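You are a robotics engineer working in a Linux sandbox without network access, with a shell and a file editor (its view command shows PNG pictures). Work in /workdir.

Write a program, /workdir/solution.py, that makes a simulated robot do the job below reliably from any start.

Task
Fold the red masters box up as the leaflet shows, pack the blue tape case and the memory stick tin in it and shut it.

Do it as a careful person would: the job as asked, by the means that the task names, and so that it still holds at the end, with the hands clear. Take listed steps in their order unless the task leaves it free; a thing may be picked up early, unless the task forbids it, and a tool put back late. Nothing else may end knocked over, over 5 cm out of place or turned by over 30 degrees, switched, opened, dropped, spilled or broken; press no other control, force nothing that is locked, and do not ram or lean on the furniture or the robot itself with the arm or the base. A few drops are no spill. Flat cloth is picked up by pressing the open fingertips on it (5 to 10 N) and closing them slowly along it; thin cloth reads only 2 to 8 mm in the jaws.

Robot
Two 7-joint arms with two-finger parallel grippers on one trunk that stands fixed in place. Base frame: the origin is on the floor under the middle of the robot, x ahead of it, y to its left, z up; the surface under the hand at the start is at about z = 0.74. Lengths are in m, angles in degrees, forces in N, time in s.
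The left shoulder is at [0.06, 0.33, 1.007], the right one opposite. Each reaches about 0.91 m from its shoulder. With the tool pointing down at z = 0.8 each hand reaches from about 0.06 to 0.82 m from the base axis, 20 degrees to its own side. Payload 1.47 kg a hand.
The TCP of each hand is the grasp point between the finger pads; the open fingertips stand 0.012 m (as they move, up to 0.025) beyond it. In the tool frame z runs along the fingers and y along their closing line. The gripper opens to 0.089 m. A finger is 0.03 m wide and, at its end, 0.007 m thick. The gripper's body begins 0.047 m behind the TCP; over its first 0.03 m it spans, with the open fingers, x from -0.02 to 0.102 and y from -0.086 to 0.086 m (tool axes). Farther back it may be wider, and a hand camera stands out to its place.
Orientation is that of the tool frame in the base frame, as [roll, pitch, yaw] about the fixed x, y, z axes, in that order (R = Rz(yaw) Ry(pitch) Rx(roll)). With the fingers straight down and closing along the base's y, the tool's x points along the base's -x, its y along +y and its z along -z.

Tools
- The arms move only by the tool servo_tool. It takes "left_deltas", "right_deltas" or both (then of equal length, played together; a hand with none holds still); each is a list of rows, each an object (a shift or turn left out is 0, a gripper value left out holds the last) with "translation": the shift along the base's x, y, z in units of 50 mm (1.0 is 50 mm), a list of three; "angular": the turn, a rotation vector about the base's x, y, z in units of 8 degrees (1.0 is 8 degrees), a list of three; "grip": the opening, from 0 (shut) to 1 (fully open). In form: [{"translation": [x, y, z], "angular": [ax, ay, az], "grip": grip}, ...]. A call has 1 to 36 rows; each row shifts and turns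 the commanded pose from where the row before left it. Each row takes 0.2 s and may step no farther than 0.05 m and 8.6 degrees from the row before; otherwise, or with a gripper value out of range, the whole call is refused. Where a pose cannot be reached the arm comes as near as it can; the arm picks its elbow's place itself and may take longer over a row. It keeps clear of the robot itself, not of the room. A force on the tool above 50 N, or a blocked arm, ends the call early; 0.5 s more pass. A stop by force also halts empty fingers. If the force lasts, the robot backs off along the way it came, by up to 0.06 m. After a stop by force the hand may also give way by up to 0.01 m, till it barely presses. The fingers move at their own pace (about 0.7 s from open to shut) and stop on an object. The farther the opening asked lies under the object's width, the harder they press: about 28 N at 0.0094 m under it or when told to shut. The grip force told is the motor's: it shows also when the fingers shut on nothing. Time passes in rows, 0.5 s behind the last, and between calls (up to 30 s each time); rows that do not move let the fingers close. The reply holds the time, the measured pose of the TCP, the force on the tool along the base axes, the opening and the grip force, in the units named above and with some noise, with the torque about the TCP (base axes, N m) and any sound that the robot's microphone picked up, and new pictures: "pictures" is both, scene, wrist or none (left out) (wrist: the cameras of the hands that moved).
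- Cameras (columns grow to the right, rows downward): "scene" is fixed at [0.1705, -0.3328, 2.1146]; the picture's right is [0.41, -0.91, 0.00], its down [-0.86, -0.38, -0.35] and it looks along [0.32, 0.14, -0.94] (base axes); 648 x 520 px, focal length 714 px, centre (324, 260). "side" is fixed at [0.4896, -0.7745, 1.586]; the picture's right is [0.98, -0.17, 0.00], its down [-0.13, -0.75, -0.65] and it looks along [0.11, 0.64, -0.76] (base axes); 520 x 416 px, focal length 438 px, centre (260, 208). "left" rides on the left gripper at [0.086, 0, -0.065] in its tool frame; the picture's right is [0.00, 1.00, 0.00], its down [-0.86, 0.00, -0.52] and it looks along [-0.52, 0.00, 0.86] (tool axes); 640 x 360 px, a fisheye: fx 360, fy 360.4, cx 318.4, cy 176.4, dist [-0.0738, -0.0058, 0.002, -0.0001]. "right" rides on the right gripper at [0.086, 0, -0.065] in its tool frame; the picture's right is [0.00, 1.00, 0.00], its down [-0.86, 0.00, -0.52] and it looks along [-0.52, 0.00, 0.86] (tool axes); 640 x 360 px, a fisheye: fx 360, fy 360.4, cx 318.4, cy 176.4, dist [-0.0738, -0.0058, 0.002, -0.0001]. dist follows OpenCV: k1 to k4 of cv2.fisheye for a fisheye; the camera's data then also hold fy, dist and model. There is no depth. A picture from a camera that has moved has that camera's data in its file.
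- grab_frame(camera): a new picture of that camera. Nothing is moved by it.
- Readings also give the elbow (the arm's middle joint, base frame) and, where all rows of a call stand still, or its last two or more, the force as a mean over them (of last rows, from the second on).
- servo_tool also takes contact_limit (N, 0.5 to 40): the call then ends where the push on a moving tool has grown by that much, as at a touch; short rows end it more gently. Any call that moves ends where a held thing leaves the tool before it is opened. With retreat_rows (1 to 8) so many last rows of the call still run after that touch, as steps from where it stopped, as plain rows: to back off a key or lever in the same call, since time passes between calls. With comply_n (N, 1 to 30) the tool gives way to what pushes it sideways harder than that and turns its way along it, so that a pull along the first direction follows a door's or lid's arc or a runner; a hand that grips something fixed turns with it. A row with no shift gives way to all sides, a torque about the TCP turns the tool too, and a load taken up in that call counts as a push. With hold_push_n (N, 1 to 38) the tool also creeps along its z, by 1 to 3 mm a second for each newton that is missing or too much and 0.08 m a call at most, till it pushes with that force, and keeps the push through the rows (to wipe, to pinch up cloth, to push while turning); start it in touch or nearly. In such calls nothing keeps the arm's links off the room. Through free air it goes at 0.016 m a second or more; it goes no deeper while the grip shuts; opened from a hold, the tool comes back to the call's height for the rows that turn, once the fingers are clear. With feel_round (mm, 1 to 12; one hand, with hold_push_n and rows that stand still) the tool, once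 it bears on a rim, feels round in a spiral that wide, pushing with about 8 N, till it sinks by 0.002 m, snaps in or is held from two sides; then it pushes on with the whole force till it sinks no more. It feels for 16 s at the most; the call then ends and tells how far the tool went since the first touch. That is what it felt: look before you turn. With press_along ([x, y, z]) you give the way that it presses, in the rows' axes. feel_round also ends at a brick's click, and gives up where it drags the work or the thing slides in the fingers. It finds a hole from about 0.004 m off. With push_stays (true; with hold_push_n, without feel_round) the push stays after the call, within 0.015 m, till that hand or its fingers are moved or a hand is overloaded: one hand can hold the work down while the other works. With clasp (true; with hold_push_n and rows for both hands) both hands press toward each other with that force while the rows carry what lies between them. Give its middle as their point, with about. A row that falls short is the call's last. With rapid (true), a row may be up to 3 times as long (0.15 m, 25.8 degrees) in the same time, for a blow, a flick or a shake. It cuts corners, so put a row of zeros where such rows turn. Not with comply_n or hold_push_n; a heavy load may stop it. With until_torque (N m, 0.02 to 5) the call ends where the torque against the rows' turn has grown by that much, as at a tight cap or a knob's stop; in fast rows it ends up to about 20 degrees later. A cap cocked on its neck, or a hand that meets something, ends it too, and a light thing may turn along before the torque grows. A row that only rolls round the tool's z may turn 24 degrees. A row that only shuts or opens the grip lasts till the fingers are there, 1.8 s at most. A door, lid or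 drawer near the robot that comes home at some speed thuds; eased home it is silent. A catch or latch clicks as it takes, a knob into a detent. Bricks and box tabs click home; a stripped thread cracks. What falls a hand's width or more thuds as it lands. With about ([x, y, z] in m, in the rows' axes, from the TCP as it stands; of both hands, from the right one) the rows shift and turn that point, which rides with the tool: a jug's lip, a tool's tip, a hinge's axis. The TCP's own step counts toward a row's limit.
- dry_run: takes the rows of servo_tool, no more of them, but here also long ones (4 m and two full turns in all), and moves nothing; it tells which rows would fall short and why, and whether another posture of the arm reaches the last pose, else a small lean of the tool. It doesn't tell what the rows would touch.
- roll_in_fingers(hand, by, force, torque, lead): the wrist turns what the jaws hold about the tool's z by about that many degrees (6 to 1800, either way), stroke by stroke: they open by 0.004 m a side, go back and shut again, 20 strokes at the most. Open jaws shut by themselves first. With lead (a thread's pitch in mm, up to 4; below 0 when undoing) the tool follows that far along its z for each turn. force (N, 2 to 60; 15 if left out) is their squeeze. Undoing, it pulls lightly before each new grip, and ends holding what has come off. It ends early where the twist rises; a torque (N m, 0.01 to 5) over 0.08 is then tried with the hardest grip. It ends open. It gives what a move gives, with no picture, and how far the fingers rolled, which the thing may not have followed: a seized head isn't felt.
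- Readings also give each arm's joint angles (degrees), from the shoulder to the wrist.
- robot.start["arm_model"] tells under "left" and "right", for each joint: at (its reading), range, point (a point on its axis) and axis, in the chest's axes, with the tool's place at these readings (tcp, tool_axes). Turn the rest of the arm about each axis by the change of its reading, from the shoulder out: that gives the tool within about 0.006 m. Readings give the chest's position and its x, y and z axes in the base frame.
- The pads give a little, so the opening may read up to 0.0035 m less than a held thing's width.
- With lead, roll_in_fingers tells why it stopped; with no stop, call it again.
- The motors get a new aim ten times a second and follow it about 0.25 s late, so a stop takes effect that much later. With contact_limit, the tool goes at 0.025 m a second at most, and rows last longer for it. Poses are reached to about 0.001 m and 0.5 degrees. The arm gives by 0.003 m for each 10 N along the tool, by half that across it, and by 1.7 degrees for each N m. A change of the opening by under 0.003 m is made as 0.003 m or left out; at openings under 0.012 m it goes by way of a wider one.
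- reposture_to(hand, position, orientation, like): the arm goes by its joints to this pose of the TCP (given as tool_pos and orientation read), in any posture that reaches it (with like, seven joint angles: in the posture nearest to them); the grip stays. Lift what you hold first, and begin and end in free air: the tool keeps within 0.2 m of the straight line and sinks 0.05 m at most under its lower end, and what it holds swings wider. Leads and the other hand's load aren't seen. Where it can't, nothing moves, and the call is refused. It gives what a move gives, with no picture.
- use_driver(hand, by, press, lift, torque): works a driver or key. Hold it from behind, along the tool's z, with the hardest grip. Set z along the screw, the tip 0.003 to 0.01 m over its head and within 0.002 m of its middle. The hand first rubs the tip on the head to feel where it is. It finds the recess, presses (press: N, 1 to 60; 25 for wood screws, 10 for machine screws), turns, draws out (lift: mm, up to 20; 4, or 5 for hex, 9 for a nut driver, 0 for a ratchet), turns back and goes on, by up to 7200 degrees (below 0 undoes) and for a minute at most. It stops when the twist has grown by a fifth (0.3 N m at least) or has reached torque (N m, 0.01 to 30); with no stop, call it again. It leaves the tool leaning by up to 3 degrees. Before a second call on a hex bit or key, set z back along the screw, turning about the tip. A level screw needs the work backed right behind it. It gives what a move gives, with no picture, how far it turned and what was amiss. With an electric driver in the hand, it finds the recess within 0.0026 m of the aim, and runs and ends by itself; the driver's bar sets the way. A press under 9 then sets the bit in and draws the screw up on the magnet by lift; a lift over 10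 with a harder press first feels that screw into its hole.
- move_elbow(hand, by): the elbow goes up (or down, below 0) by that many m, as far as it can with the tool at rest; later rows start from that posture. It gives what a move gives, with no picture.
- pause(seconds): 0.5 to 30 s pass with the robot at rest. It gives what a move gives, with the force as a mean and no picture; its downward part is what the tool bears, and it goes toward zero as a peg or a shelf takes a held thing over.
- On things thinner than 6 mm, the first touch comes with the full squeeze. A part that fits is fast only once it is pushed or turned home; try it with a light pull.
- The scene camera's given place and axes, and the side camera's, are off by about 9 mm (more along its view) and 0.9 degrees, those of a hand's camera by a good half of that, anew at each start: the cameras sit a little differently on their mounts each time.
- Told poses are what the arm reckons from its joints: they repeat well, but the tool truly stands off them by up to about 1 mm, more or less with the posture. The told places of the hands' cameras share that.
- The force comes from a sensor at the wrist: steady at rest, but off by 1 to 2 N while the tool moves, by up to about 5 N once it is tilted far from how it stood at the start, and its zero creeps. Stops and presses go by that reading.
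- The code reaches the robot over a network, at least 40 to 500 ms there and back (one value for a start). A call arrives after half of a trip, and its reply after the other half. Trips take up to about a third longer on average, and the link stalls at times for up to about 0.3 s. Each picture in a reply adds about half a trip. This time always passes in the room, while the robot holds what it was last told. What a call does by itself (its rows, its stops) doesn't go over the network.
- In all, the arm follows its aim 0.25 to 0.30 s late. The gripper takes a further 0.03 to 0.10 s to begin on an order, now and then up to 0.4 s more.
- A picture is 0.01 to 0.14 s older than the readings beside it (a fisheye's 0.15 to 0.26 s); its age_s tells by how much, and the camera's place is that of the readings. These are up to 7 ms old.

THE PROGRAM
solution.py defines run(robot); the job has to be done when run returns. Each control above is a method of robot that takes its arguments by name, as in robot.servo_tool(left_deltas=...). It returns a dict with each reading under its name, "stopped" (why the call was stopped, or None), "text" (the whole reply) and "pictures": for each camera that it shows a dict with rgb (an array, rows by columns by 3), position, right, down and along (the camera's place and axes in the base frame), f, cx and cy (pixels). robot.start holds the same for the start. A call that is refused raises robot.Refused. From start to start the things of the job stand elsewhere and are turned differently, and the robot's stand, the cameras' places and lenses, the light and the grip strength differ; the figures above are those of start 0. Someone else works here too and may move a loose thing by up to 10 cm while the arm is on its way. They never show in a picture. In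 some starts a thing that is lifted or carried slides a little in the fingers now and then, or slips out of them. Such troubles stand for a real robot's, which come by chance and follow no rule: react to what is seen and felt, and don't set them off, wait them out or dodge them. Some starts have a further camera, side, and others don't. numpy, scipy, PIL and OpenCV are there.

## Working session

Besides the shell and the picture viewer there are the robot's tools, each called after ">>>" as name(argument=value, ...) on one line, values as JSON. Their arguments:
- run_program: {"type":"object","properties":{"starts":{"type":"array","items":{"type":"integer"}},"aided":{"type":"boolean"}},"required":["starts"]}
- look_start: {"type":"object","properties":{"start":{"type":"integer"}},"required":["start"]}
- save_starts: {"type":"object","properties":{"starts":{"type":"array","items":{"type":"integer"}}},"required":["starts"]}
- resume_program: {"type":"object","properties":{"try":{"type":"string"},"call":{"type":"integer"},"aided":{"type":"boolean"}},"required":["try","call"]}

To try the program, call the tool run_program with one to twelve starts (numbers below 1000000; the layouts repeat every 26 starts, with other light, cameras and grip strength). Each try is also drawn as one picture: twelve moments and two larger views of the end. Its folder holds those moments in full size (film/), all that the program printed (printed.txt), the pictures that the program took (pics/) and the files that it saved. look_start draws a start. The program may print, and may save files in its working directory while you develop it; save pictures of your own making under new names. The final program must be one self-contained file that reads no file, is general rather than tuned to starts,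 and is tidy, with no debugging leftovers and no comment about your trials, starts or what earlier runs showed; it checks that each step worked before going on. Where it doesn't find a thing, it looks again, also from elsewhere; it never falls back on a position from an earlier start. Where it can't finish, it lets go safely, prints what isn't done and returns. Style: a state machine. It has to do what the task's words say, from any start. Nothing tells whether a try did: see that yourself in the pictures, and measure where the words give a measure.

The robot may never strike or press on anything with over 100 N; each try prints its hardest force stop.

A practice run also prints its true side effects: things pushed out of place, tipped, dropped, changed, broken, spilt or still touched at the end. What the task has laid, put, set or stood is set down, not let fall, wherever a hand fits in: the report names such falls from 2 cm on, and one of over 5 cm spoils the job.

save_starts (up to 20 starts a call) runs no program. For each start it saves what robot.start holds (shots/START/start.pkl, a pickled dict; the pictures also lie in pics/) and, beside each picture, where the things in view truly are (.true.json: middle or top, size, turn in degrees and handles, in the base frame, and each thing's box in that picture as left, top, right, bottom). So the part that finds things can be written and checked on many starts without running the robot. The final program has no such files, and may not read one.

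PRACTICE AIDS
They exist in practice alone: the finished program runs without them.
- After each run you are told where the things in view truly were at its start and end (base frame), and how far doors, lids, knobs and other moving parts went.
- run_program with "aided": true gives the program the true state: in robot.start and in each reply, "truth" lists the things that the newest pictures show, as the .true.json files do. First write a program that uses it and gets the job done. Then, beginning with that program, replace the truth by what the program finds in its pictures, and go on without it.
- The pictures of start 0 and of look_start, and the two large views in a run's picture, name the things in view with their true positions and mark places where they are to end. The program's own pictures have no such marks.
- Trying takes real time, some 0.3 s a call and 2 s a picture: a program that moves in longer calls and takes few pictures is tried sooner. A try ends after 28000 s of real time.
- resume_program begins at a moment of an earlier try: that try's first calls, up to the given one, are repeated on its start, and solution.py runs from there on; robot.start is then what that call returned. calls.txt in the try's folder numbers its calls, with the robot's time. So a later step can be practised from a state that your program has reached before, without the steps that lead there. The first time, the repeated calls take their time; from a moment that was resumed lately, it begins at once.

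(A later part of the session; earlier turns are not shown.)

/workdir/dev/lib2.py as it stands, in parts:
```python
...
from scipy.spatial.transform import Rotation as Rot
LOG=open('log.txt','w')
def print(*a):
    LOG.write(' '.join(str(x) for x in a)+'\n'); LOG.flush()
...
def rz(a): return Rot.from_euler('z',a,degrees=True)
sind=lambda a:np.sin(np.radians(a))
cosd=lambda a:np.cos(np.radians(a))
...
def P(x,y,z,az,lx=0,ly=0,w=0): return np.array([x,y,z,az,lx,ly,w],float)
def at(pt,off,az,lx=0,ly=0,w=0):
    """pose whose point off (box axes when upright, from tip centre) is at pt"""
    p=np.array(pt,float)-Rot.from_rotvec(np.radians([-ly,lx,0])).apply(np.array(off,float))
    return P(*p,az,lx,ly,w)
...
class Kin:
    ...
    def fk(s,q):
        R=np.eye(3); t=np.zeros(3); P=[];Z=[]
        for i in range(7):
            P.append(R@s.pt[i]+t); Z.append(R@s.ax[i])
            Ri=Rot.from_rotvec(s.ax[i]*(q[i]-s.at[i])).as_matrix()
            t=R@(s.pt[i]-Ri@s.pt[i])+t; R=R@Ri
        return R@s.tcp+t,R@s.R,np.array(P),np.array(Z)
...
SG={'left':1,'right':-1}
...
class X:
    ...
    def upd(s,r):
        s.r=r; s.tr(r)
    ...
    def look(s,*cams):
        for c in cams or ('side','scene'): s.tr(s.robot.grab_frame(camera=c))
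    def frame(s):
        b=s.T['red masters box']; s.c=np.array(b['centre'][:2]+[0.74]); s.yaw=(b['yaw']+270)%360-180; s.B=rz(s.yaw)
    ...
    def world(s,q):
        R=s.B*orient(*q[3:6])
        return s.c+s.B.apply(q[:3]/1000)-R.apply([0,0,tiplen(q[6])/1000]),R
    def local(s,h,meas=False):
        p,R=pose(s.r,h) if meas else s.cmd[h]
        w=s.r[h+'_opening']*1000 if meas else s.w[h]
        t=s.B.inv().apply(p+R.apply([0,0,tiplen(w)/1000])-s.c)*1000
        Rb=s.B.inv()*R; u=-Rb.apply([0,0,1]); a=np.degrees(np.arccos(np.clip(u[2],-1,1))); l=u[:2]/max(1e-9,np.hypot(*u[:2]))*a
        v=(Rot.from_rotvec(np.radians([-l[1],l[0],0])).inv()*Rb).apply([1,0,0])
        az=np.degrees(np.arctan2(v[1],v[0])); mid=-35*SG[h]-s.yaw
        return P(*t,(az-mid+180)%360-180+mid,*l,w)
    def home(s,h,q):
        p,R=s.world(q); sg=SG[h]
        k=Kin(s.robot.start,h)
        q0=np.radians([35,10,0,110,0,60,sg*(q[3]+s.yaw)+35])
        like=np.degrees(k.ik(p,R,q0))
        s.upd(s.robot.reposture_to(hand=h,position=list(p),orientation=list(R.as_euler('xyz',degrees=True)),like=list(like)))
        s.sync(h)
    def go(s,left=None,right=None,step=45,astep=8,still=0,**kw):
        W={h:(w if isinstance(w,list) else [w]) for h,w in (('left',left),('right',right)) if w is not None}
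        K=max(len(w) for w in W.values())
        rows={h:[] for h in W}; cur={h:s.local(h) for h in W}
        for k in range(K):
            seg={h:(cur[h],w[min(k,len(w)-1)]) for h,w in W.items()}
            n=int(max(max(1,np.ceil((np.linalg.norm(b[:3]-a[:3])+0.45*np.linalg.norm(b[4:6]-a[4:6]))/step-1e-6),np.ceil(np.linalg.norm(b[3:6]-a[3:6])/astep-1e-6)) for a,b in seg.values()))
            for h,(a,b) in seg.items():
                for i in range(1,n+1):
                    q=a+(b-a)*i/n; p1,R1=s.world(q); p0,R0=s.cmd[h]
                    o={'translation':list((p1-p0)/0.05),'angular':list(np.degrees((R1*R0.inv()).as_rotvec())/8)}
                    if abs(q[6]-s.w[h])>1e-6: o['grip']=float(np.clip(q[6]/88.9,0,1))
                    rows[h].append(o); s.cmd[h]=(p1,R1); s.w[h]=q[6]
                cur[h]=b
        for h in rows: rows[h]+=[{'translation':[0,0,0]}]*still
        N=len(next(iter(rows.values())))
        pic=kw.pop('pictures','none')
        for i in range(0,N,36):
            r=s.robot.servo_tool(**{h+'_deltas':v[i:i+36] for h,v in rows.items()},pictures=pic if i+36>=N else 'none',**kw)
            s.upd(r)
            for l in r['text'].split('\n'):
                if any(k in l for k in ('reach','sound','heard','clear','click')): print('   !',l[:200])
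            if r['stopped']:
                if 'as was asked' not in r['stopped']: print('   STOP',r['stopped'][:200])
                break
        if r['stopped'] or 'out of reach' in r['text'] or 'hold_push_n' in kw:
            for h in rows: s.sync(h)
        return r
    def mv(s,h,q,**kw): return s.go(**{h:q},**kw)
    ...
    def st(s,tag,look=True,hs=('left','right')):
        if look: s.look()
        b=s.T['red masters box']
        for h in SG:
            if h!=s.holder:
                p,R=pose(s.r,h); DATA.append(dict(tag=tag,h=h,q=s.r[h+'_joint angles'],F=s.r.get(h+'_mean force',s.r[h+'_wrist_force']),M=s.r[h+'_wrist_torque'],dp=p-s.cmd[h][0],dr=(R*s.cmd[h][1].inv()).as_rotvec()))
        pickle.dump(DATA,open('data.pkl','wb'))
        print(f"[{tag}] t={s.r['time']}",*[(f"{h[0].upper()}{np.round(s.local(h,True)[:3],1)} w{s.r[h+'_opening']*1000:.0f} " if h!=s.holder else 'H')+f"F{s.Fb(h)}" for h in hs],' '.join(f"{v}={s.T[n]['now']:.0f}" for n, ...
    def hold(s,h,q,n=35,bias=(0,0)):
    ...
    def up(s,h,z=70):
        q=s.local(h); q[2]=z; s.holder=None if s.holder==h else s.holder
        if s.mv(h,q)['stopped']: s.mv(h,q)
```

```bash
cd /workdir && cat > dev/steps2.py <<'E'
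def side(x,h,tops=(150,150,150)):
    g=SG[h]; az=90*g
    T=lambda y,z:P(0,g*(y+15),z,az)
    x.mv(h,[T(137,60),T(137,4)],still=1)
    x.mv(h,T(137,-6),step=2,contact_limit=2)
    z0=x.local(h,True)[2]
    pre=14
    x.mv(h,T(129.5-pre,z0-0.3),step=4,still=1)
    x.st('pre',False)
    x.mv(h,[T(91.5+(38-pre)*cosd(a),z0+(38-pre*np.interp(a,[0,50],[0,0.6]))*sind(a)) for a in range(5,56,5)])
    x.st('lifted')
    arc=lambda a,r=30:T(91.5+r*cosd(a)+1.5*sind(a),1.5+r*sind(a)-1.5*cosd(a))
    x.mv(h,[T(135,25),T(135,4)],step=15)
    x.mv(h,[T(126,8),T(120,18),T(108,26)],step=8)
    for top in tops:
        x.mv(h,[arc(a) for a in np.linspace(90,top,5)],step=8,still=3)
        x.mv(h,[arc(a) for a in np.linspace(top,90,5)]+[T(110,30)],step=8)
    x.mv(h,[T(120,70)],step=10); x.st('side done')
def ear(x,h,e,top=160):
    g=SG[h]; az=90*g
    def T(a,z=12,r=28):
        u=np.array([e*cosd(a),-g*sind(a)]); n=np.array([e*sind(a),g*cosd(a)])
        c=np.array([68*e,g*95])+r*u+(1.5+abs(n[0])*9+abs(n[1])*15)*n
        return P(*c,z,az)
    x.mv(h,[T(-50,70),T(-50)])
    x.mv(h,[T(a) for a in range(-40,top+1,10)],still=3)
    x.mv(h,[T(a) for a in range(top-20,59,-20)]+[T(60,70)]); x.st('ear rel')
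def carry(x,h,tx,ty,tyaw,az=0):
    g=SG[h]
    x.mv(h,[P(0,93*g,70,az,w=36),P(0,93*g,14,az,w=36),P(0,93*g,14,az,w=0)],still=4); x.st('pinched')
    d=np.array([tx,ty,0.74])-x.c; da=tyaw-x.yaw
    k=int(max(np.linalg.norm(d)/0.02,abs(da)/5))+1
    q=x.local(h); rows=[]
    for i in range(k):
        x.c=x.c+d/k; x.yaw+=da/k; x.B=rz(x.yaw)
        p1,R1=x.world(q); p0,R0=x.cmd[h]; x.cmd[h]=(p1,R1)
        rows.append({'translation':list((p1-p0)/0.05),'angular':list(np.degrees((R1*R0.inv()).as_rotvec())/8)})
    x.upd(x.robot.servo_tool(**{h+'_deltas':rows})); print(x.r['stopped']); x.st('carried')
    x.mv(h,[P(0,93*g,14,az,w=30)],still=2); x.mv(h,[P(0,93*g,70,az,w=30),P(0,160*g,70,90*g,w=0)]); x.st('let go'); x.frame(); print(x.c,x.yaw)
E
cat > dev/e9.py <<'E'
def run(robot):
    x=X(robot)
    x.home('left',P(0,200,150,90)); x.home('right',P(0,-200,150,-90))
    x.hold('right',P(0,-40,0,-90,w=55),bias=(0,7)); x.st('hold'); x.frame()
    side(x,'left')
    x.up('right'); x.go(right=P(0,-160,70,-90)); x.look(); x.frame()
    carry(x,'left',0.475,0.05,0)
    x.hold('left',P(0,40,0,90,w=55),bias=(0,-7)); x.st('hold'); x.frame()
    side(x,'right')
    ear(x,'right',-1); ear(x,'right',1)
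    x.go(right=P(0,-160,70,-90));x.up('left'); x.go(left=P(0,160,70,90)); x.look(); x.frame()
    x.hold('right',P(0,-40,0,-90,w=55)); x.st('hold'); x.frame()
    ear(x,'left',-1); ear(x,'left',1)
    x.go(left=P(0,160,70,90));x.up('right',70); x.go(right=P(0,-160,70,-90)); x.st('end')
E
cat dev/lib2.py dev/steps2.py dev/e9.py > solution.py
```

```text
(no output)
```

>>> run_program(starts=[25], aided=true)

```text
start 25: the program ran to its end; ended at 162 s after 95 calls; force stops 0; side effects: none; picture: runs/030_start25/film.png
truly, at the start (base frame, m): red masters box middle [0.56, -0.007, 0.741], turned -96.0 degrees; blue tape case middle [0.416, 0.279, 0.748], turned -84.0 degrees; red masters box inside top [0.562, -0.007, 0.743], turned -96.0 degrees; memory stick tin middle [0.495, -0.238, 0.748], turned -86.0 degrees; red masters box right front ear middle [0.458, -0.108, 0.741], turned to 0.0 degrees (shut 90.0, open 0.0); red masters box right side middle [0.549, -0.117, 0.741], turned to 0.0 degrees (shut 90.0, open 0.0); red masters box right back ear middle [0.639, -0.126, 0.741], turned to 0.0 degrees (shut 90.0, open 0.0); red masters box left front ear middle [0.479, 0.112, 0.741], turned to 0.0 degrees (shut 90.0, open 0.0); red masters box front wall middle [0.469, 0.002, 0.741], turned to -0.0 degrees (shut 90.0, open 0.0); red masters box wall top middle [0.447, 0.004, 0.741], turned to 0.0 degrees (shut 90.0, open 0.0); red masters box inner wall middle [0.425, 0.006, 0.741], turned to 0.0 degrees (shut 90.0, open 0.0); red masters box left side middle [0.571, 0.103, 0.741], turned to 0.0 degrees (shut 90.0, open 0.0); red masters box back wall middle [0.65, -0.016, 0.741], turned to 0.0 degrees (shut 90.0, open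 0.0); red masters box right lid wing middle [0.728, -0.125, 0.741], turned to 0.0 degrees (shut 90.0, open 0.0); red masters box left back ear middle [0.66, 0.094, 0.741], turned to 0.0 degrees (shut 90.0, open 0.0); box leaflet middle [0.776, -0.38, 0.873], turned -74.0 degrees
truly, at the end (base frame, m): red masters box middle [0.477, 0.051, 0.742], turned -90.0 degrees; blue tape case middle [0.416, 0.279, 0.748], turned -84.0 degrees; red masters box inside top [0.479, 0.051, 0.743], turned -90.0 degrees; memory stick tin middle [0.495, -0.238, 0.748], turned -86.0 degrees; red masters box left side middle [0.477, 0.147, 0.76], turned to 74.9 degrees (shut 90.0, open 0.0); red masters box right side middle [0.478, -0.045, 0.76], turned to 76.5 degrees (shut 90.0, open 0.0); red masters box left back ear middle [0.548, 0.127, 0.765], turned to 83.2 degrees (shut 90.0, open 0.0); red masters box right front ear middle [0.407, -0.023, 0.765], turned to 83.4 degrees (shut 90.0, open 0.0); red masters box right back ear middle [0.548, -0.024, 0.765], turned to 84.1 degrees (shut 90.0, open 0.0); red masters box left front ear middle [0.406, 0.124, 0.766], turned to 83.7 degrees (shut 90.0, open 0.0); red masters box front wall middle [0.387, 0.05, 0.742], turned to 0.1 degrees (shut 90.0, open 0.0); red masters box back wall middle [0.568, 0.051, 0.742], turned to -0.0 degrees (shut 90.0, open 0.0); red masters box left lid wing middle [0.656, 0.153, 0.742], turned to 0.0 degrees (shut 90.0, open 0.0); red masters box right lid wing middle [0.657, -0.049, 0.742], turned to 0.0 degrees (shut 90.0, open 0.0); red masters box wall top middle [0.364, 0.05, 0.742], turned to 0.0 degrees (shut 90.0, open 0.0); red masters box inner wall middle [0.342, 0.05, 0.742], turned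 to -0.0 degrees (shut 90.0, open 0.0)
truly, parts that move: red masters box right front ear turns from 90 (shut) to 0 (open) degrees: 0 at the start, -16.2 to 158.6 on the way, 83.4 at the end; red masters box right side turns from 90 (shut) to 0 (open) degrees: 0 at the start, 0 to 142 on the way, 76.5 at the end; red masters box right back ear turns from 90 (shut) to 0 (open) degrees: 0 at the start, -16.2 to 159 on the way, 84.1 at the end; red masters box left front ear turns from 90 (shut) to 0 (open) degrees: 0 at the start, -12.4 to 158.4 on the way, 83.7 at the end; red masters box front wall turns from 90 (shut) to 0 (open) degrees: -0 at the start, -0 to 0.2 on the way, 0.1 at the end; red masters box wall top turns from 90 (shut) to 0 (open) degrees: 0 at the start, 0 to 0 on the way, 0 at the end; red masters box inner wall turns from 90 (shut) to 0 (open) degrees: 0 at the start, 0 to 0 on the way, -0 at the end; red masters box left side turns from 90 (shut) to 0 (open) degrees: 0 at the start, 0 to 140.5 on the way, 74.9 at the end
```

```bash
cd /workdir && ./L; tail -1 runs/030*/calls.txt
```

```text
/workdir/runs/030_start25
[hold] t=16.9 L[ -0.7 200.  163. ] w89 F[ 0.   0.1 -0. ] HF[-3.8 -7.8 34.5]  [1. 1. 1.] -95.0 0
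[pre] t=23.2 L[  0.1 144.    0.6] w0 F[-4.4 16.   5.6] HF[-3.3 -7.5 34.1]  [0. 0. 1.] -95.0 0
[lifted] t=26.1 L[  0.8 134.   26.4] w0 F[-5.1 16.8  8.2] HF[-3.1 -7.9 34.1] LS=44 [1. 0. 1.] -96.0 0
[side done] t=47.0 L[  0.3 135.1  70.1] w0 F[ 0.  -0.1 -0.2] HF[-2.7 -7.1 33.6] LS=80 [1. 0. 1.] -96.0 0
   STOP stopped in row 2 (right hand): the held thing left the tool; the commanded pose is now the measured one
[pinched] t=58.7 L[ 0.3 93.6 13.4] w3 F[-0.1 -0.   0. ] R[   2.2 -159.2   70.1] w0 F[ 0.2 -0.2  0. ] LS=90 [-0.  2.  2.] -96.0 0
None
[carried] t=61.2 L[ 0.4 93.5 13.3] w3 F[-0.1 -0.1  0.1] R[  72.6 -214.6   70.2] w0 F[ 0.  -0.3  0.1]  [-0.  2.  2.] -90.0 0
[let go] t=67.1 L[  0.1 160.   69.4] w0 F[-0.3  0.1  0. ] R[  72.5 -214.5   70.2] w0 F[ 0.2 -0.3  0.1] LS=80 [-0.  1.  2.] -90.0 0
[0.47 0.05 0.74] 0.0
[hold] t=72.8 HF[-4.1  8.3 34.2] R[  72.2 -215.5   70.5] w0 F[ 0.4 -0.4 -0.1]  [0. 0. 1.] -90.0 0
[pre] t=79.9 HF[-4.1  8.3 34.2] R[  -0.  -144.     0.5] w0 F[ -6.5 -20.9  10.3]  [0. 0. 1.] -90.0 0
[lifted] t=82.8 HF[-3.7  9.2 34.5] R[   1.3 -134.    26. ] w0 F[ -5.5 -22.   11.6] RS=46 [1. 1. 1.] -90.0 0
[side done] t=103.7 HF[-3.1  7.7 33.9] R[   0.8 -135.5   70.4] w0 F[ 0.5 -0.5  0.1] RS=81 RF=-4 RB=-4 [1. 0. 1.] -90.0 0
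[ear rel] t=113.5 HF[-2.6  7.3 33.2] R[-96.7 -79.9  70. ] w0 F[ 0.4 -0.4 -0.2] RS=77 RF=83 [1. 0. 1.] -90.0 0
[ear rel] t=123.8 HF[-2.4  6.2 33. ] R[ 97.  -79.3  69.5] w0 F[ 0.6 -0.4 -0.4] RB=84 [ 2. -1.  1.] -90.0 0
   STOP stopped in row 2 (left hand): the held thing left the tool; the commanded pose is now the measured one
[hold] t=134.9 L[ -1.1 161.   70.8] w0 F[-0.  -0.1  0.1] HF[-4.  -2.8 34.5]  [1. 1. 1.] -90.0 0
[ear rel] t=145.5 L[-96.   78.8  70. ] w0 F[-0.2 -0.1 -0.2] HF[-3.9 -2.7 35.1] LS=76 LF=84 [0. 0. 1.] -90.0 0
[ear rel] t=155.6 L[96.6 79.5 70.3] w0 F[0.  0.  0.2] HF[-3.1 -2.2 34.1] LB=83 [1. 0. 1.] -90.0 0
   STOP stopped in row 2 (right hand): the held thing left the tool; the commanded pose is now the measured one
[end] t=161.6 L[  0.6 159.5  69.6] w0 F[ 0.  -0.1  0.3] R[  -0.2 -159.1   70.3] w0 F[ 0.3 -0.3 -0.1]  [0. 0. 2.] -90.0 0
95 162.1 s grab_frame
```

```bash
cd /workdir
cat > dev/e10.py <<'E'
def front(x,h,y=5):
    g=SG[h]; lx=-20
    C=lambda px,z,lx=lx:at([px,g*y,z],[15,0,0],0,lx,0,0)
    def arc(a):
        E=np.array([-71.5-80.5*cosd(a)-1.5*sind(a),1.5+80.5*sind(a)-1.5*cosd(a)])
        if a<=70: return C(*(E+18*np.array([sind(20),-cosd(20)])+[np.interp(a,[0,20],[2,4]),0]))
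        return C(-71.5-62*cosd(a)-1.5*sind(a)+4,1.5+62*sind(a))
    x.mv(h,[C(-160,60),C(-160,10)],still=1)
    x.mv(h,C(-160,-17),step=5,contact_limit=3); x.st('down',False)
    for aa in ((0,5,10),(15,20,25,30),(40,50,60),(70,80,90)):
        x.mv(h,[arc(a) for a in aa],step=6); x.st(f'lift {aa[-1]}')
    x.mv(h,[arc(a) for a in (70,50,35)]+[C(-165,40)],step=15); x.st('rel')
def roll(x,h,y=5):
    g=SG[h]; az=90*g; w=40
    T=lambda px,z,w=w,lx=0:at([px,g*y,z],[w/2+7,0,0],az,lx,0,w)   # outer tip corner of rear finger
    U=lambda px,z,w=w,lx=0:at([px,g*y,z],[w/2,0,0],az,lx,0,w)   # pad tip corner of rear finger
    x.mv(h,[T(-150,45)])
    x.mv(h,[T(-71.5-66*cosd(a)-1.5*sind(a),1.5+66*sind(a)) for a in range(40,91,10)],step=10); x.st('wall up')
    r=27
    for f in (15,30,50,70,90):
        x.mv(h,T(-68+r*sind(f)-1.5*cosd(f)+4*f/90,39.6+r*cosd(f)+1.5*sind(f)-3*f/90),step=5,still=1); x.st(f'roll {f}')
    r=24
    for f in (105,120,135,150,165,180):
        px=-64.7+r*sind(f)-1.5*cosd(f)
        x.mv(h,U(px,39.6+r*cosd(f)+1.5*sind(f)-2,px+73),step=4,still=2); x.st(f'roll {f}'); print(x.r[h+'_grasp_force'])
    x.mv(h,P(-68,g*y,14,az,w=0),still=3); x.st('pinch');print(x.r[h+'_opening'],x.r[h+'_grasp_force'])
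    x.mv(h,P(-68,g*y,14,az,w=40),still=2); x.st('open'); x.up(h,70); x.st('up')
def run(robot):
    x=X(robot)
    x.look(); x.frame()
    x.hold('left',P(30,40,0,90,0,18,w=25),bias=(-2,0)); x.st('hold'); x.frame()
    front(x,'right'); x.frame(); roll(x,'right')
E
cat dev/lib2.py dev/steps2.py dev/e10.py > solution.py
```

```text
(no output)
```

>>> resume_program(try="030_start25", call=95, aided=true)

```text
start 25: the program ran to its end; ended at 227 s after 69 calls; force stops 1, the hardest at 61 N; side effects: mb box is still touched; picture: runs/031_start25/film.png
truly, at the start (base frame, m): red masters box middle [0.56, -0.007, 0.741], turned -96.0 degrees; blue tape case middle [0.416, 0.279, 0.748], turned -84.0 degrees; red masters box inside top [0.562, -0.007, 0.743], turned -96.0 degrees; memory stick tin middle [0.495, -0.238, 0.748], turned -86.0 degrees; red masters box right front ear middle [0.458, -0.108, 0.741], turned to 0.0 degrees (shut 90.0, open 0.0); red masters box right side middle [0.549, -0.117, 0.741], turned to 0.0 degrees (shut 90.0, open 0.0); red masters box right back ear middle [0.639, -0.126, 0.741], turned to 0.0 degrees (shut 90.0, open 0.0); red masters box left front ear middle [0.479, 0.112, 0.741], turned to 0.0 degrees (shut 90.0, open 0.0); red masters box front wall middle [0.469, 0.002, 0.741], turned to -0.0 degrees (shut 90.0, open 0.0); red masters box wall top middle [0.447, 0.004, 0.741], turned to 0.0 degrees (shut 90.0, open 0.0); red masters box inner wall middle [0.425, 0.006, 0.741], turned to 0.0 degrees (shut 90.0, open 0.0); red masters box left side middle [0.571, 0.103, 0.741], turned to 0.0 degrees (shut 90.0, open 0.0); red masters box back wall middle [0.65, -0.016, 0.741], turned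 to 0.0 degrees (shut 90.0, open 0.0); red masters box right lid wing middle [0.728, -0.125, 0.741], turned to 0.0 degrees (shut 90.0, open 0.0); red masters box left back ear middle [0.66, 0.094, 0.741], turned to 0.0 degrees (shut 90.0, open 0.0); box leaflet middle [0.776, -0.38, 0.873], turned -74.0 degrees
truly, at the end (base frame, m): red masters box middle [0.479, 0.05, 0.741], turned -90.0 degrees; blue tape case middle [0.416, 0.279, 0.748], turned -84.0 degrees; red masters box inside top [0.48, 0.05, 0.743], turned -90.0 degrees; memory stick tin middle [0.495, -0.238, 0.748], turned -86.0 degrees; red masters box left back ear middle [0.549, 0.126, 0.765], turned to 83.2 degrees (shut 90.0, open 0.0); red masters box left side middle [0.478, 0.147, 0.76], turned to 74.9 degrees (shut 90.0, open 0.0); red masters box back wall middle [0.569, 0.051, 0.741], turned to 0.0 degrees (shut 90.0, open 0.0); red masters box front wall middle [0.388, 0.05, 0.742], turned to 0.1 degrees (shut 90.0, open 0.0); red masters box right front ear middle [0.408, -0.023, 0.765], turned to 83.4 degrees (shut 90.0, open 0.0); red masters box wall top middle [0.366, 0.05, 0.742], turned to 0.0 degrees (shut 90.0, open 0.0); red masters box left front ear middle [0.408, 0.124, 0.766], turned to 83.7 degrees (shut 90.0, open 0.0); red masters box inner wall middle [0.344, 0.05, 0.742], turned to -0.0 degrees (shut 90.0, open 0.0); red masters box right back ear middle [0.549, -0.024, 0.765], turned to 84.1 degrees (shut 90.0, open 0.0); red masters box right side middle [0.479, -0.046, 0.76], turned to 76.5 degrees (shut 90.0, open 0.0); red masters box lid middle [0.655, 0.051, 0.741], turned to -0.0 degrees (shut 90.0, open 0.0); red masters box left lid wing middle [0.657, 0.152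, 0.742], turned to 0.0 degrees (shut 90.0, open 0.0)
truly, parts that move: red masters box right front ear turns from 90 (shut) to 0 (open) degrees: 0 at the start, -16.2 to 158.6 on the way, 83.4 at the end; red masters box right side turns from 90 (shut) to 0 (open) degrees: 0 at the start, 0 to 142 on the way, 76.5 at the end; red masters box right back ear turns from 90 (shut) to 0 (open) degrees: 0 at the start, -16.2 to 159 on the way, 84.1 at the end; red masters box left front ear turns from 90 (shut) to 0 (open) degrees: 0 at the start, -12.4 to 158.4 on the way, 83.7 at the end; red masters box front wall turns from 90 (shut) to 0 (open) degrees: -0 at the start, -0 to 0.2 on the way, 0.1 at the end; red masters box wall top turns from 90 (shut) to 0 (open) degrees: 0 at the start, 0 to 0 on the way, 0 at the end; red masters box inner wall turns from 90 (shut) to 0 (open) degrees: 0 at the start, 0 to 0 on the way, -0 at the end; red masters box left side turns from 90 (shut) to 0 (open) degrees: 0 at the start, 0 to 140.5 on the way, 74.9 at the end
```

```bash
cd /workdir && ./L; tail -1 runs/031*/calls.txt
```

```text
/workdir/runs/031_start25
[hold] t=169.2 HF[-3.6 -0.5 35.3] R[  -0.4 -159.7   70.5] w0 F[ 0.5 -0.1 -0.1] LS=75 RS=76 LF=84 RF=83 LB=83 RB=84 [ 1. -1.  1.] -90.0 0
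[down] t=175.6 HF[-4.  -0.1 35.2] R[-174.2   -5.9    2.1] w0 F[ 0.8  0.1 -0.2]  [1. 0. 1.] -90.0 0
   STOP stopped in row 5 (right hand): the force on the tool passed its limit at 61 N (the readings are from after the stop); the commanded pose is now the measured one
[lift 10] t=177.2 HF[-0.7  1.3  4.4] R[-173.2   -5.3    2. ] w0 F[ 0.6 -0.5  1.4]  [1. 1. 1.] -90.0 0
[lift 30] t=180.5 HF[-0.9  1.3  4.9] R[-145.9   -5.    17.3] w0 F[ 0.8  0.  -0.2]  [1. 1. 1.] -90.0 0
[lift 60] t=183.7 HF[-0.9  1.4  5.1] R[-117.2   -4.5   48.3] w0 F[ 1.  -0.2 -0.3]  [1. 1. 1.] -90.0 0
[lift 90] t=186.4 HF[-0.9  1.3  5. ] R[-83.1  -4.5  58. ] w0 F[ 0.7  0.1 -0.3]  [1. 1. 1.] -90.0 0
[rel] t=189.5 HF[-0.8  1.1  5.1] R[-178.8   -5.2   34.5] w0 F[ 0.8  0.2 -0.1]  [1. 1. 1.] -90.0 0
[wall up] t=196.6 HF[-0.5  0.4  4.3] R[-100.    -4.2   66.5] w40 F[ 0.6 -0.2  0. ]  [ 0. -1.  1.] -90.0 0
[roll 15] t=198.8 HF[-0.4  0.5  4.4] R[-88.5  -4.8  65.5] w40 F[0.6 0.  0.1]  [ 0. -1.  1.] -90.0 0
[roll 30] t=200.7 HF[-0.2  0.5  4.4] R[-81.   -4.3  62. ] w40 F[0.7 0.1 0. ]  [ 0. -1.  1.] -90.0 0
[roll 50] t=202.8 HF[-0.4  0.7  4.4] R[-72.7  -4.8  55.9] w40 F[ 0.6 -0.1  0.1]  [ 0. -1.  1.] -90.0 0
[roll 70] t=204.9 HF[-0.3  0.5  4.4] R[-66.5  -4.9  47.6] w40 F[0.6 0.  0.2]  [ 0. -1.  1.] -90.0 0
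[roll 90] t=207.1 HF[-0.4  0.5  4.3] R[-63.6  -4.3  37.4] w40 F[0.5 0.  0.1]  [ 0. -1.  1.] -90.0 0
[roll 105] t=209.4 HF[-0.4  0.5  4.4] R[-56.9  -4.5  32. ] w32 F[ 0.7  0.  -0.2]  [ 0. -1.  1.] -90.0 0
0.1
[roll 120] t=211.5 HF[-0.4  0.4  4.4] R[-57.9  -4.4  26.6] w32 F[0.7 0.1 0. ]  [ 0. -1.  1.] -90.0 0
0.0
[roll 135] t=213.7 HF[-0.3  0.4  4.4] R[-60.1  -4.3  21. ] w26 F[0.8 0.  0.1]  [ 0. -1.  1.] -90.0 0
0.1
[roll 150] t=215.8 HF[-0.4  0.4  4.3] R[-62.1  -4.4  17.7] w21 F[0.7 0.1 0. ]  [ 0. -1.  1.] -90.0 0
0.1
[roll 165] t=217.7 HF[-0.4  0.4  4.3] R[-65.   -4.4  14.5] w16 F[ 0.8 -0.  -0.1]  [ 0. -1.  1.] -90.0 0
0.2
[roll 180] t=219.6 HF[-0.4  0.4  4.3] R[-68.4  -4.3  13.8] w10 F[ 0.8  0.  -0. ]  [ 0. -1.  1.] -90.0 0
0.0
[pinch] t=222.0 HF[-0.4  0.4  4.4] R[-68.4  -4.2  14.3] w0 F[ 0.8  0.  -0. ]  [ 0. -1.  1.] -90.0 0
0.0 21.3
[open] t=224.3 HF[-0.3  0.4  4.3] R[-67.6  -4.2  13.3] w40 F[ 0.8 -0.1 -0. ]  [ 0. -1.  1.] -90.0 0
[up] t=226.1 HF[-0.2  0.2  3.8] R[-68.3  -4.6  69.5] w40 F[ 0.8 -0.1 -0.3]  [ 0. -1.  1.] -90.0 0
164 226.6 s grab_frame
```

```bash
cd /workdir
cat > dev/fitc.py <<'E'
import pickle,numpy as np,sys,glob
exec(open('dev/lib2.py').read().replace("LOG=open('log.txt','w')","LOG=sys.stdout"))
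from scipy.optimize import nnls
A=[];b=[];info=[]
for f in sorted(glob.glob('runs/*/data.pkl')):
    s=f.split('start')[1].split('/')[0]; st=pickle.load(open(f'shots/{s}/start.pkl','rb'))
    for d in pickle.load(open(f,'rb')):
        F=np.array(d['F']); 
        if np.linalg.norm(F)<4 or np.linalg.norm(d['dp'])<1e-4: continue
        k=Kin(st,d['h']); p,R,Pt,Z=k.fk(np.radians(d['q']))
        J=np.vstack([np.cross(Z,p-Pt).T,Z.T]); tau=J.T@np.r_[F,d['M']]
        W=np.diag([1e3]*3+[200]*3)
        A.append(W@J*tau); b.append(W@np.r_[d['dp'],d['dr']]); info.append((f[5:8],d['tag'],d['h'],F))
c,res=nnls(np.vstack(A),np.hstack(b)); print(len(A),'stiffness Nm/rad',1/np.maximum(c,1e-9))
for a,bb,i in zip(A,b,info): print(i,bb,a@c)
E
python3 dev/fitc.py
```

```text
8 stiffness Nm/rad [1.00e+09 5.40e+02 3.90e+02 1.00e+09 5.51e+02 1.43e+02 1.54e+01]
('028', 'pre', 'left', array([-14.33,   4.26,   4.75])) [-8.08  1.45 -1.82  1.5   5.12 -0.34] [-7.54  0.7  -3.41  2.78  4.46 -0.86]
('028', 'lifted', 'left', array([-11.7,   3.3,   0.5])) [-7.58  1.94 -3.72  1.4   4.08  0.36] [-6.85  1.17 -4.26  2.75  4.22  0.16]
('028', 'lifted', 'left', array([-11.1,   3.4,   1.5])) [-6.47  2.27 -3.02  1.41  4.08  0.01] [-6.1   1.08 -3.55  2.5   3.81 -0.01]
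('028', 'lifted', 'left', array([-10.7,   4.3,   2.6])) [-6.06  1.76 -2.42  1.75  4.05  0.36] [-5.45  1.46 -3.    2.44  3.59 -0.02]
('030', 'pre', 'left', array([-3. , 16.3,  5.6])) [ 1.43 13.1   0.7   2.87  0.82  2.8 ] [ 2.28 13.23  0.21  3.13  1.01  2.23]
('030', 'lifted', 'left', array([-3.6, 17.2,  8.2])) [ 2.12 13.29  1.95  2.87  0.82  3.15] [ 2.84 13.35  1.58  2.99  0.68  2.51]
('030', 'pre', 'right', array([ -6.5, -20.9,  10.3])) [  0.2  -13.     0.3   -4.18   1.76  -1.76] [  0.53 -12.48  -1.03  -3.82   3.16  -2.01]
('030', 'lifted', 'right', array([ -5.5, -22. ,  11.6])) [  1.6  -13.33   1.25  -3.48   2.12  -2.81] [  1.5  -12.89  -0.07  -3.65   2.7   -2.92]
```

```bash
cd /workdir && python3 - <<'E'
s=open('dev/e10.py').read()
i=s.index('def roll')
new='''def at2(pt,off,az,lx=0,ly=0,w=0):
    return at(pt,rz(az).apply(off),az,lx,ly,w)
def front(x,h,y=5):
    g=SG[h]; w=44; s=-g; y=g*y          # finger 1 (side s) lifts first
    def W(px,z1,dz,d,lx=0):
        """leading face at px; finger 1 at height z1, finger 2 lower by dz; d>0: finger 1 leads"""
        ly=-s*np.degrees(np.arcsin(dz/51))
        return at([px-25*abs(sind(d)),y,z1-dz*22/51],[15,0,0],-s*d,lx,ly,w)
    x.mv(h,[W(-160,60,0,5),W(-160,4,0,5)],still=1)
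    x.mv(h,W(-160,-6,0,5),step=2,contact_limit=2)
    z0=x.local(h,True)[2]; print('z0',z0)
    X0=-152+7
    x.mv(h,W(X0,z0+1.5,0,5),step=4,still=2); x.st('pre')
    x.mv(h,W(X0+1,z0+15,11,5),step=3,astep=3,still=2); x.st('raised')
    x.mv(h,[W(X0+1,z0+15,11,0),W(X0+1,z0+15,11,-5)],astep=3,still=2); x.st('swapped')
    x.mv(h,[W(X0+1,z0+5,0,-5),W(X0+1,z0+5,0,0)],astep=4,still=2); x.st('level')
    def arc(a):
        E=np.array([-71.5-80.5*cosd(a)-1.5*sind(a),1.5+80.5*sind(a)-1.5*cosd(a)])
        l=np.interp(a,[10,30],[0,20]); k=np.interp(a,[10,50],[8,18])
        if a<=70: return W(*(E+k*np.array([sind(l),-cosd(l)])+[np.interp(a,[10,30],[6,4]),0]),0,0,-l)
        return W(-71.5-62*cosd(a)-1.5*sind(a)+4,1.5+62*sind(a),0,0,-20)
    for aa in ((15,20),(25,30),(40,50,60),(70,80,90)):
        x.mv(h,[arc(a) for a in aa],step=6,astep=5); x.st(f'lift {aa[-1]}')
    x.mv(h,[arc(a) for a in (70,50,35)]+[W(-165,40,0,0)],step=15); x.st('rel')
'''
open('dev/e10.py','w').write(new+s[i:])
s=open('dev/lib2.py').read()
s=s.replace("""print('   STOP',r['stopped'][:200])
                break""","""print('   STOP',r['stopped'][:200])
                if 'passed its limit' in r['stopped']: raise RuntimeError('force stop')
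                break""")
open('dev/lib2.py','w').write(s)
E
cat dev/lib2.py dev/steps2.py dev/e10.py > solution.py
```

```text
(no output)
```

>>> resume_program(try="030_start25", call=95, aided=true)

```text
start 25: the program ran to its end; ended at 247 s after 81 calls; force stops 0; side effects: mb box is still touched; mb box inner is still touched; picture: runs/032_start25/film.png
truly, at the start (base frame, m): red masters box middle [0.56, -0.007, 0.741], turned -96.0 degrees; blue tape case middle [0.416, 0.279, 0.748], turned -84.0 degrees; red masters box inside top [0.562, -0.007, 0.743], turned -96.0 degrees; memory stick tin middle [0.495, -0.238, 0.748], turned -86.0 degrees; red masters box right front ear middle [0.458, -0.108, 0.741], turned to 0.0 degrees (shut 90.0, open 0.0); red masters box right side middle [0.549, -0.117, 0.741], turned to 0.0 degrees (shut 90.0, open 0.0); red masters box right back ear middle [0.639, -0.126, 0.741], turned to 0.0 degrees (shut 90.0, open 0.0); red masters box left front ear middle [0.479, 0.112, 0.741], turned to 0.0 degrees (shut 90.0, open 0.0); red masters box front wall middle [0.469, 0.002, 0.741], turned to -0.0 degrees (shut 90.0, open 0.0); red masters box wall top middle [0.447, 0.004, 0.741], turned to 0.0 degrees (shut 90.0, open 0.0); red masters box inner wall middle [0.425, 0.006, 0.741], turned to 0.0 degrees (shut 90.0, open 0.0); red masters box left side middle [0.571, 0.103, 0.741], turned to 0.0 degrees (shut 90.0, open 0.0); red masters box back wall middle [0.65, -0.016, 0.741], turned to 0.0 degrees (shut 90.0, open 0.0); red masters box right lid wing middle [0.728, -0.125, 0.741], turned to 0.0 degrees (shut 90.0, open 0.0); red masters box left back ear middle [0.66, 0.094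, 0.741], turned to 0.0 degrees (shut 90.0, open 0.0); box leaflet middle [0.776, -0.38, 0.873], turned -74.0 degrees
truly, at the end (base frame, m): red masters box middle [0.482, 0.051, 0.741], turned -89.0 degrees; blue tape case middle [0.416, 0.279, 0.748], turned -84.0 degrees; red masters box inside top [0.484, 0.051, 0.743], turned -89.0 degrees; memory stick tin middle [0.495, -0.238, 0.748], turned -86.0 degrees; red masters box inner wall middle [0.397, 0.05, 0.803], turned to 1.5 degrees (shut 90.0, open 0.0); red masters box left back ear middle [0.552, 0.132, 0.768], turned to 83.2 degrees (shut 90.0, open 0.0); red masters box wall top middle [0.399, 0.05, 0.781], turned to 9.6 degrees (shut 90.0, open 0.0); red masters box left side middle [0.48, 0.151, 0.759], turned to 65.8 degrees (shut 90.0, open 0.0); red masters box front wall middle [0.405, 0.05, 0.76], turned to 73.4 degrees (shut 90.0, open 0.0); red masters box back wall middle [0.573, 0.053, 0.742], turned to 0.0 degrees (shut 90.0, open 0.0); red masters box right front ear middle [0.413, -0.028, 0.768], turned to 83.9 degrees (shut 90.0, open 0.0); red masters box left front ear middle [0.41, 0.128, 0.768], turned to 83.7 degrees (shut 90.0, open 0.0); red masters box right back ear middle [0.554, -0.027, 0.767], turned to 84.1 degrees (shut 90.0, open 0.0); red masters box right side middle [0.484, -0.048, 0.759], turned to 66.5 degrees (shut 90.0, open 0.0); red masters box lid middle [0.658, 0.054, 0.742], turned to -0.0 degrees (shut 90.0, open 0.0); red masters box left lid wing middle [0.659, 0.155, 0.742], turned to 0.0 degrees (shut 90.0, open 0.0)
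truly, parts that move: red masters box right front ear turns from 90 (shut) to 0 (open) degrees: 0 at the start, 0 to 147.8 on the way, 83.9 at the end; red masters box right side turns from 90 (shut) to 0 (open) degrees: 0 at the start, 0 to 76.5 on the way, 66.5 at the end; red masters box right back ear turns from 90 (shut) to 0 (open) degrees: 0 at the start, 0 to 84.1 on the way, 84.1 at the end; red masters box left front ear turns from 90 (shut) to 0 (open) degrees: 0 at the start, 0 to 143.9 on the way, 83.7 at the end; red masters box front wall turns from 90 (shut) to 0 (open) degrees: -0 at the start, -0 to 104.9 on the way, 73.4 at the end; red masters box wall top turns from 90 (shut) to 0 (open) degrees: 0 at the start, 0 to 22 on the way, 9.6 at the end; red masters box inner wall turns from 90 (shut) to 0 (open) degrees: 0 at the start, 0 to 12.1 on the way, 1.5 at the end; red masters box left side turns from 90 (shut) to 0 (open) degrees: 0 at the start, 0 to 74.9 on the way, 65.8 at the end
```

```bash
cd /workdir && ./L; tail -1 runs/032*/calls.txt
```

```text
/workdir/runs/032_start25
[hold] t=168.7 HF[-2.8 -0.6 34.8] R[  -0.4 -159.7   70.6] w0 F[ 0.3 -0.1  0. ] LS=75 RS=76 LF=84 RF=83 LB=83 RB=84 [ 1. -1.  1.] -90.0 0
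z0 0.5762312252194368
[pre] t=177.1 HF[-3.2 -0.4 36.1] R[-168.8   -5.3    0.7] w44 F[-7.9 -0.3  0. ]  [1. 0. 1.] -90.0 0
[raised] t=179.8 HF[-1.3 -0.9 33.8] R[-166.9   -5.2    9.1] w44 F[-6.8  0.2 -0.1] FW=6 WT=4 IW=3 [1. 0. 1.] -90.0 0
[swapped] t=182.9 HF[-1.3 -0.9 34.4] R[-167.3   -7.3    8.5] w45 F[-8.8 -2.   0.7]  [2. 1. 1.] -89.0 0
[level] t=185.8 HF[-1.  -0.8 34.7] R[-163.9   -4.9    4.3] w45 F[-6.5  0.1  0.1] FW=4 [3. 1. 1.] -89.0 0
[lift 20] t=188.0 HF[-0.7 -1.  34.5] R[-160.2   -4.9   13.5] w45 F[-5.5 -0.6 -0.2] FW=10 WT=6 IW=5 [3. 1. 1.] -89.0 0
[lift 30] t=190.1 HF[-0.3 -1.  34. ] R[-153.2   -4.4   22.9] w45 F[-8.2 -0.1  1.5] FW=14 WT=12 IW=11 [3. 1. 1.] -89.0 0
[lift 60] t=193.2 HF[-0.4 -0.7 34.3] R[-118.7   -4.3   48.6] w45 F[-1.5  1.4 -0.5] FW=50 WT=11 IW=8 [4. 1. 1.] -89.0 0
[lift 90] t=196.0 HF[-0.5 -0.8 34.6] R[-84.2  -4.6  59.1] w45 F[-1.5  1.3  0.7] LF=88 RF=88 FW=86 WT=7 IW=5 [4. 1. 1.] -89.0 0
[rel] t=199.3 HF[-0.6 -1.1 34.8] R[-180.3   -4.6   40.1] w45 F[ 1.1  0.3 -0.2] LF=84 RF=83 FW=42 WT=2 IW=1 [4. 1. 1.] -89.0 0
[wall up] t=206.3 HF[-0.4 -0.8 34.3] R[-100.4   -5.5   68.1] w41 F[-1.3  0.3 -0.6] LF=92 RF=91 FW=91 WT=6 IW=4 [0. 0. 1.] -89.0 0
[roll 15] t=208.4 HF[-0.3 -0.7 34.3] R[-89.5  -5.7  66.7] w41 F[-1.4  0.1  0.5] LF=106 RF=108 FW=94 WT=10 IW=7 [0. 0. 1.] -89.0 0
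[roll 30] t=210.4 HF[-0.4 -0.7 34.3] R[-81.4  -5.6  64.8] w42 F[-1.4 -0.6  2.5] LF=111 RF=115 WT=11 IW=8 [0. 0. 1.] -89.0 0
[roll 50] t=212.5 HF[-0.4 -0.8 34.1] R[-73.1  -4.8  59. ] w40 F[-1.5 -0.4  3.2] LS=73 RS=76 LF=116 RF=122 FW=96 WT=12 IW=10 [0. 0. 1.] -89.0 0
[roll 70] t=214.6 HF[-0.3 -0.8 34.3] R[-66.7  -4.6  51.9] w41 F[-1.2  0.6  4.3] LS=72 LF=122 RF=131 FW=98 WT=16 IW=12 [0. 0. 1.] -89.0 0
[roll 90] t=216.9 HF[-0.  -0.8 33.9] R[-62.6  -4.5  43.8] w42 F[-1.1 -0.1  6.7] LS=70 RS=74 LF=124 RF=133 FW=99 WT=18 [0. 0. 1.] -89.0 0
[roll 105] t=219.7 HF[ 1.  -1.  33.6] R[-58.3  -4.5  38. ] w35 F[-5.8 -1.4  8.3] LS=68 RS=72 LF=122 [0. 0. 1.] -89.0 0
0.0
[roll 120] t=221.9 HF[ 1.4 -0.9 33.5] R[-56.9  -4.3  35.6] w34 F[-3.9 -3.1 13.4] LS=67 RS=72 LF=132 RF=143 FW=102 WT=15 IW=9 [0. 0. 1.] -89.0 0
3.4
[roll 135] t=224.0 HF[ 1.4 -0.8 33.4] R[-56.9  -3.9  35. ] w33 F[-2.9 -4.7 19.8] RS=70 LF=137 RF=146 FW=103 WT=14 [0. 0. 1.] -89.0 0
13.5
[roll 150] t=226.2 HF[ 0.7 -0.6 33.5] R[-57.9  -3.2  32. ] w31 F[-1.8 -3.9 21.2] RS=68 LF=144 RF=147 FW=105 WT=12 IW=6 [0. 0. 1.] -89.0 0
13.8
[roll 165] t=228.1 HF[ 0.5 -0.5 33.7] R[-57.8  -3.2  32. ] w31 F[ 1.2 -4.2 24.1] LS=66 RF=146 [0. 0. 1.] -89.0 0
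13.7
[roll 180] t=230.0 HF[ 0.  -0.3 33.8] R[-58.7  -3.2  32.4] w31 F[ 4.1 -3.8 24.6] RS=66 LF=137 RF=139 FW=103 [0. 0. 1.] -89.0 0
13.4
[pinch] t=236.9 HF[-0.1 -0.2 33.8] R[-58.8  -3.1  32.4] w30 F[ 3.1 -4.4 26.3]  [0. 0. 1.] -89.0 0
0.0304 12.9
[open] t=244.9 HF[ 0.7 -0.1 33.6] R[-63.7  -3.2  28.7] w46 F[-1.9 -4.5 20.1] LF=108 RF=108 FW=97 WT=22 IW=11 [0. 0. 1.] -89.0 0
[up] t=246.7 HF[-0.8  0.2 34.8] R[-69.   -6.1  70.6] w42 F[ 0.4  0.4 -0.4] LF=84 RF=84 FW=74 WT=10 IW=2 [0. 0. 1.] -89.0 0
176 247.2 s grab_frame
```

```bash
cd /workdir
awk '$2>66 && $2<74' runs/030*/calls.txt
cat > dev/e11.py <<'E'
def run(robot):
    x=X(robot); x.w['left']=0; x.w['right']=0
    x.look(); x.frame()
    x.hold('left',P(0,40,0,90,w=55),bias=(0,-7)); x.st('hold'); x.frame()
    h='right'; g=-1; az=-90
    T=lambda y,z:P(0,g*(y+15),z,az)
    arc=lambda a,r=30:T(91.5+r*cosd(a)+1.5*sind(a),1.5+r*sind(a)-1.5*cosd(a))
    side(x,h,())
    x.mv(h,[T(135,25),T(135,4)],step=15)
    x.mv(h,[T(126,8),T(120,18),T(108,26)],step=8)
    for top,t in ((140,0),(140,0),(140,3),(140,10),(140,30),(160,0),(160,10),(175,0),(175,10)):
        x.mv(h,[arc(a) for a in np.linspace(90,top,5)],step=8,still=2)
        if t: x.upd(robot.pause(seconds=t))
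        x.st(f'top {top} {t}')
        x.mv(h,[arc(a) for a in np.linspace(top,90,5)]+[T(115,30)],step=8); x.st('rel')
    x.upd(robot.pause(seconds=20)); x.st('later')
E
cat dev/lib2.py dev/steps2.py dev/e11.py > solution.py
```

```text
36 67.1 s servo_tool
37 67.3 s grab_frame
38 67.6 s grab_frame
39 69.6 s servo_tool
40 72.8 s servo_tool
41 73.0 s grab_frame
42 73.4 s grab_frame
```

>>> resume_program(try="030_start25", call=38, aided=true)

```text
start 25: the program ran to its end; ended at 242 s after 81 calls; force stops 0; side effects: mb box is still touched; picture: runs/033_start25/film.png
truly, at the start (base frame, m): red masters box middle [0.56, -0.007, 0.741], turned -96.0 degrees; blue tape case middle [0.416, 0.279, 0.748], turned -84.0 degrees; red masters box inside top [0.562, -0.007, 0.743], turned -96.0 degrees; memory stick tin middle [0.495, -0.238, 0.748], turned -86.0 degrees; red masters box right front ear middle [0.458, -0.108, 0.741], turned to 0.0 degrees (shut 90.0, open 0.0); red masters box right side middle [0.549, -0.117, 0.741], turned to 0.0 degrees (shut 90.0, open 0.0); red masters box right back ear middle [0.639, -0.126, 0.741], turned to 0.0 degrees (shut 90.0, open 0.0); red masters box left front ear middle [0.479, 0.112, 0.741], turned to 0.0 degrees (shut 90.0, open 0.0); red masters box front wall middle [0.469, 0.002, 0.741], turned to -0.0 degrees (shut 90.0, open 0.0); red masters box wall top middle [0.447, 0.004, 0.741], turned to 0.0 degrees (shut 90.0, open 0.0); red masters box inner wall middle [0.425, 0.006, 0.741], turned to 0.0 degrees (shut 90.0, open 0.0); red masters box left side middle [0.571, 0.103, 0.741], turned to 0.0 degrees (shut 90.0, open 0.0); red masters box back wall middle [0.65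, -0.016, 0.741], turned to 0.0 degrees (shut 90.0, open 0.0); red masters box right lid wing middle [0.728, -0.125, 0.741], turned to 0.0 degrees (shut 90.0, open 0.0); red masters box left back ear middle [0.66, 0.094, 0.741], turned to 0.0 degrees (shut 90.0, open 0.0); box leaflet middle [0.776, -0.38, 0.873], turned -74.0 degrees
truly, at the end (base frame, m): red masters box middle [0.478, 0.05, 0.741], turned -90.0 degrees; blue tape case middle [0.416, 0.279, 0.748], turned -84.0 degrees; red masters box inside top [0.48, 0.05, 0.743], turned -90.0 degrees; memory stick tin middle [0.495, -0.238, 0.748], turned -86.0 degrees; red masters box right side middle [0.478, -0.04, 0.761], turned to 96.1 degrees (shut 90.0, open 0.0); red masters box left side middle [0.478, 0.144, 0.76], turned to 80.0 degrees (shut 90.0, open 0.0); red masters box right front ear middle [0.393, -0.057, 0.762], turned to -45.1 degrees (shut 90.0, open 0.0); red masters box right back ear middle [0.562, -0.055, 0.762], turned to -45.1 degrees (shut 90.0, open 0.0); red masters box front wall middle [0.387, 0.049, 0.742], turned to 0.1 degrees (shut 90.0, open 0.0); red masters box back wall middle [0.569, 0.05, 0.741], turned to 0.0 degrees (shut 90.0, open 0.0); red masters box left front ear middle [0.386, 0.144, 0.76], turned to -0.9 degrees (shut 90.0, open 0.0); red masters box left back ear middle [0.568, 0.145, 0.76], turned to -0.9 degrees (shut 90.0, open 0.0); red masters box wall top middle [0.365, 0.049, 0.742], turned to 0.0 degrees (shut 90.0, open 0.0); red masters box inner wall middle [0.343, 0.049, 0.742], turned to -0.0 degrees (shut 90.0, open 0.0); red masters box lid middle [0.654, 0.05, 0.742], turned to -0.0 degrees (shut 90.0, open 0.0); red masters box right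 lid wing middle [0.657, -0.051, 0.742], turned to 0.0 degrees (shut 90.0, open 0.0)
truly, parts that move: red masters box right front ear turns from 90 (shut) to 0 (open) degrees: 0 at the start, -78.6 to 0.1 on the way, -45.1 at the end; red masters box right side turns from 90 (shut) to 0 (open) degrees: 0 at the start, 0 to 160.4 on the way, 96.1 at the end; red masters box right back ear turns from 90 (shut) to 0 (open) degrees: 0 at the start, -78.6 to 0.1 on the way, -45.1 at the end; red masters box left front ear turns from 90 (shut) to 0 (open) degrees: 0 at the start, -12.4 to 0 on the way, -0.9 at the end; red masters box front wall turns from 90 (shut) to 0 (open) degrees: -0 at the start, -0 to 0.2 on the way, 0.1 at the end; red masters box wall top turns from 90 (shut) to 0 (open) degrees: 0 at the start, 0 to 0 on the way, 0 at the end; red masters box inner wall turns from 90 (shut) to 0 (open) degrees: 0 at the start, 0 to 0 on the way, -0 at the end; red masters box left side turns from 90 (shut) to 0 (open) degrees: 0 at the start, 0 to 140.5 on the way, 80 at the end
```

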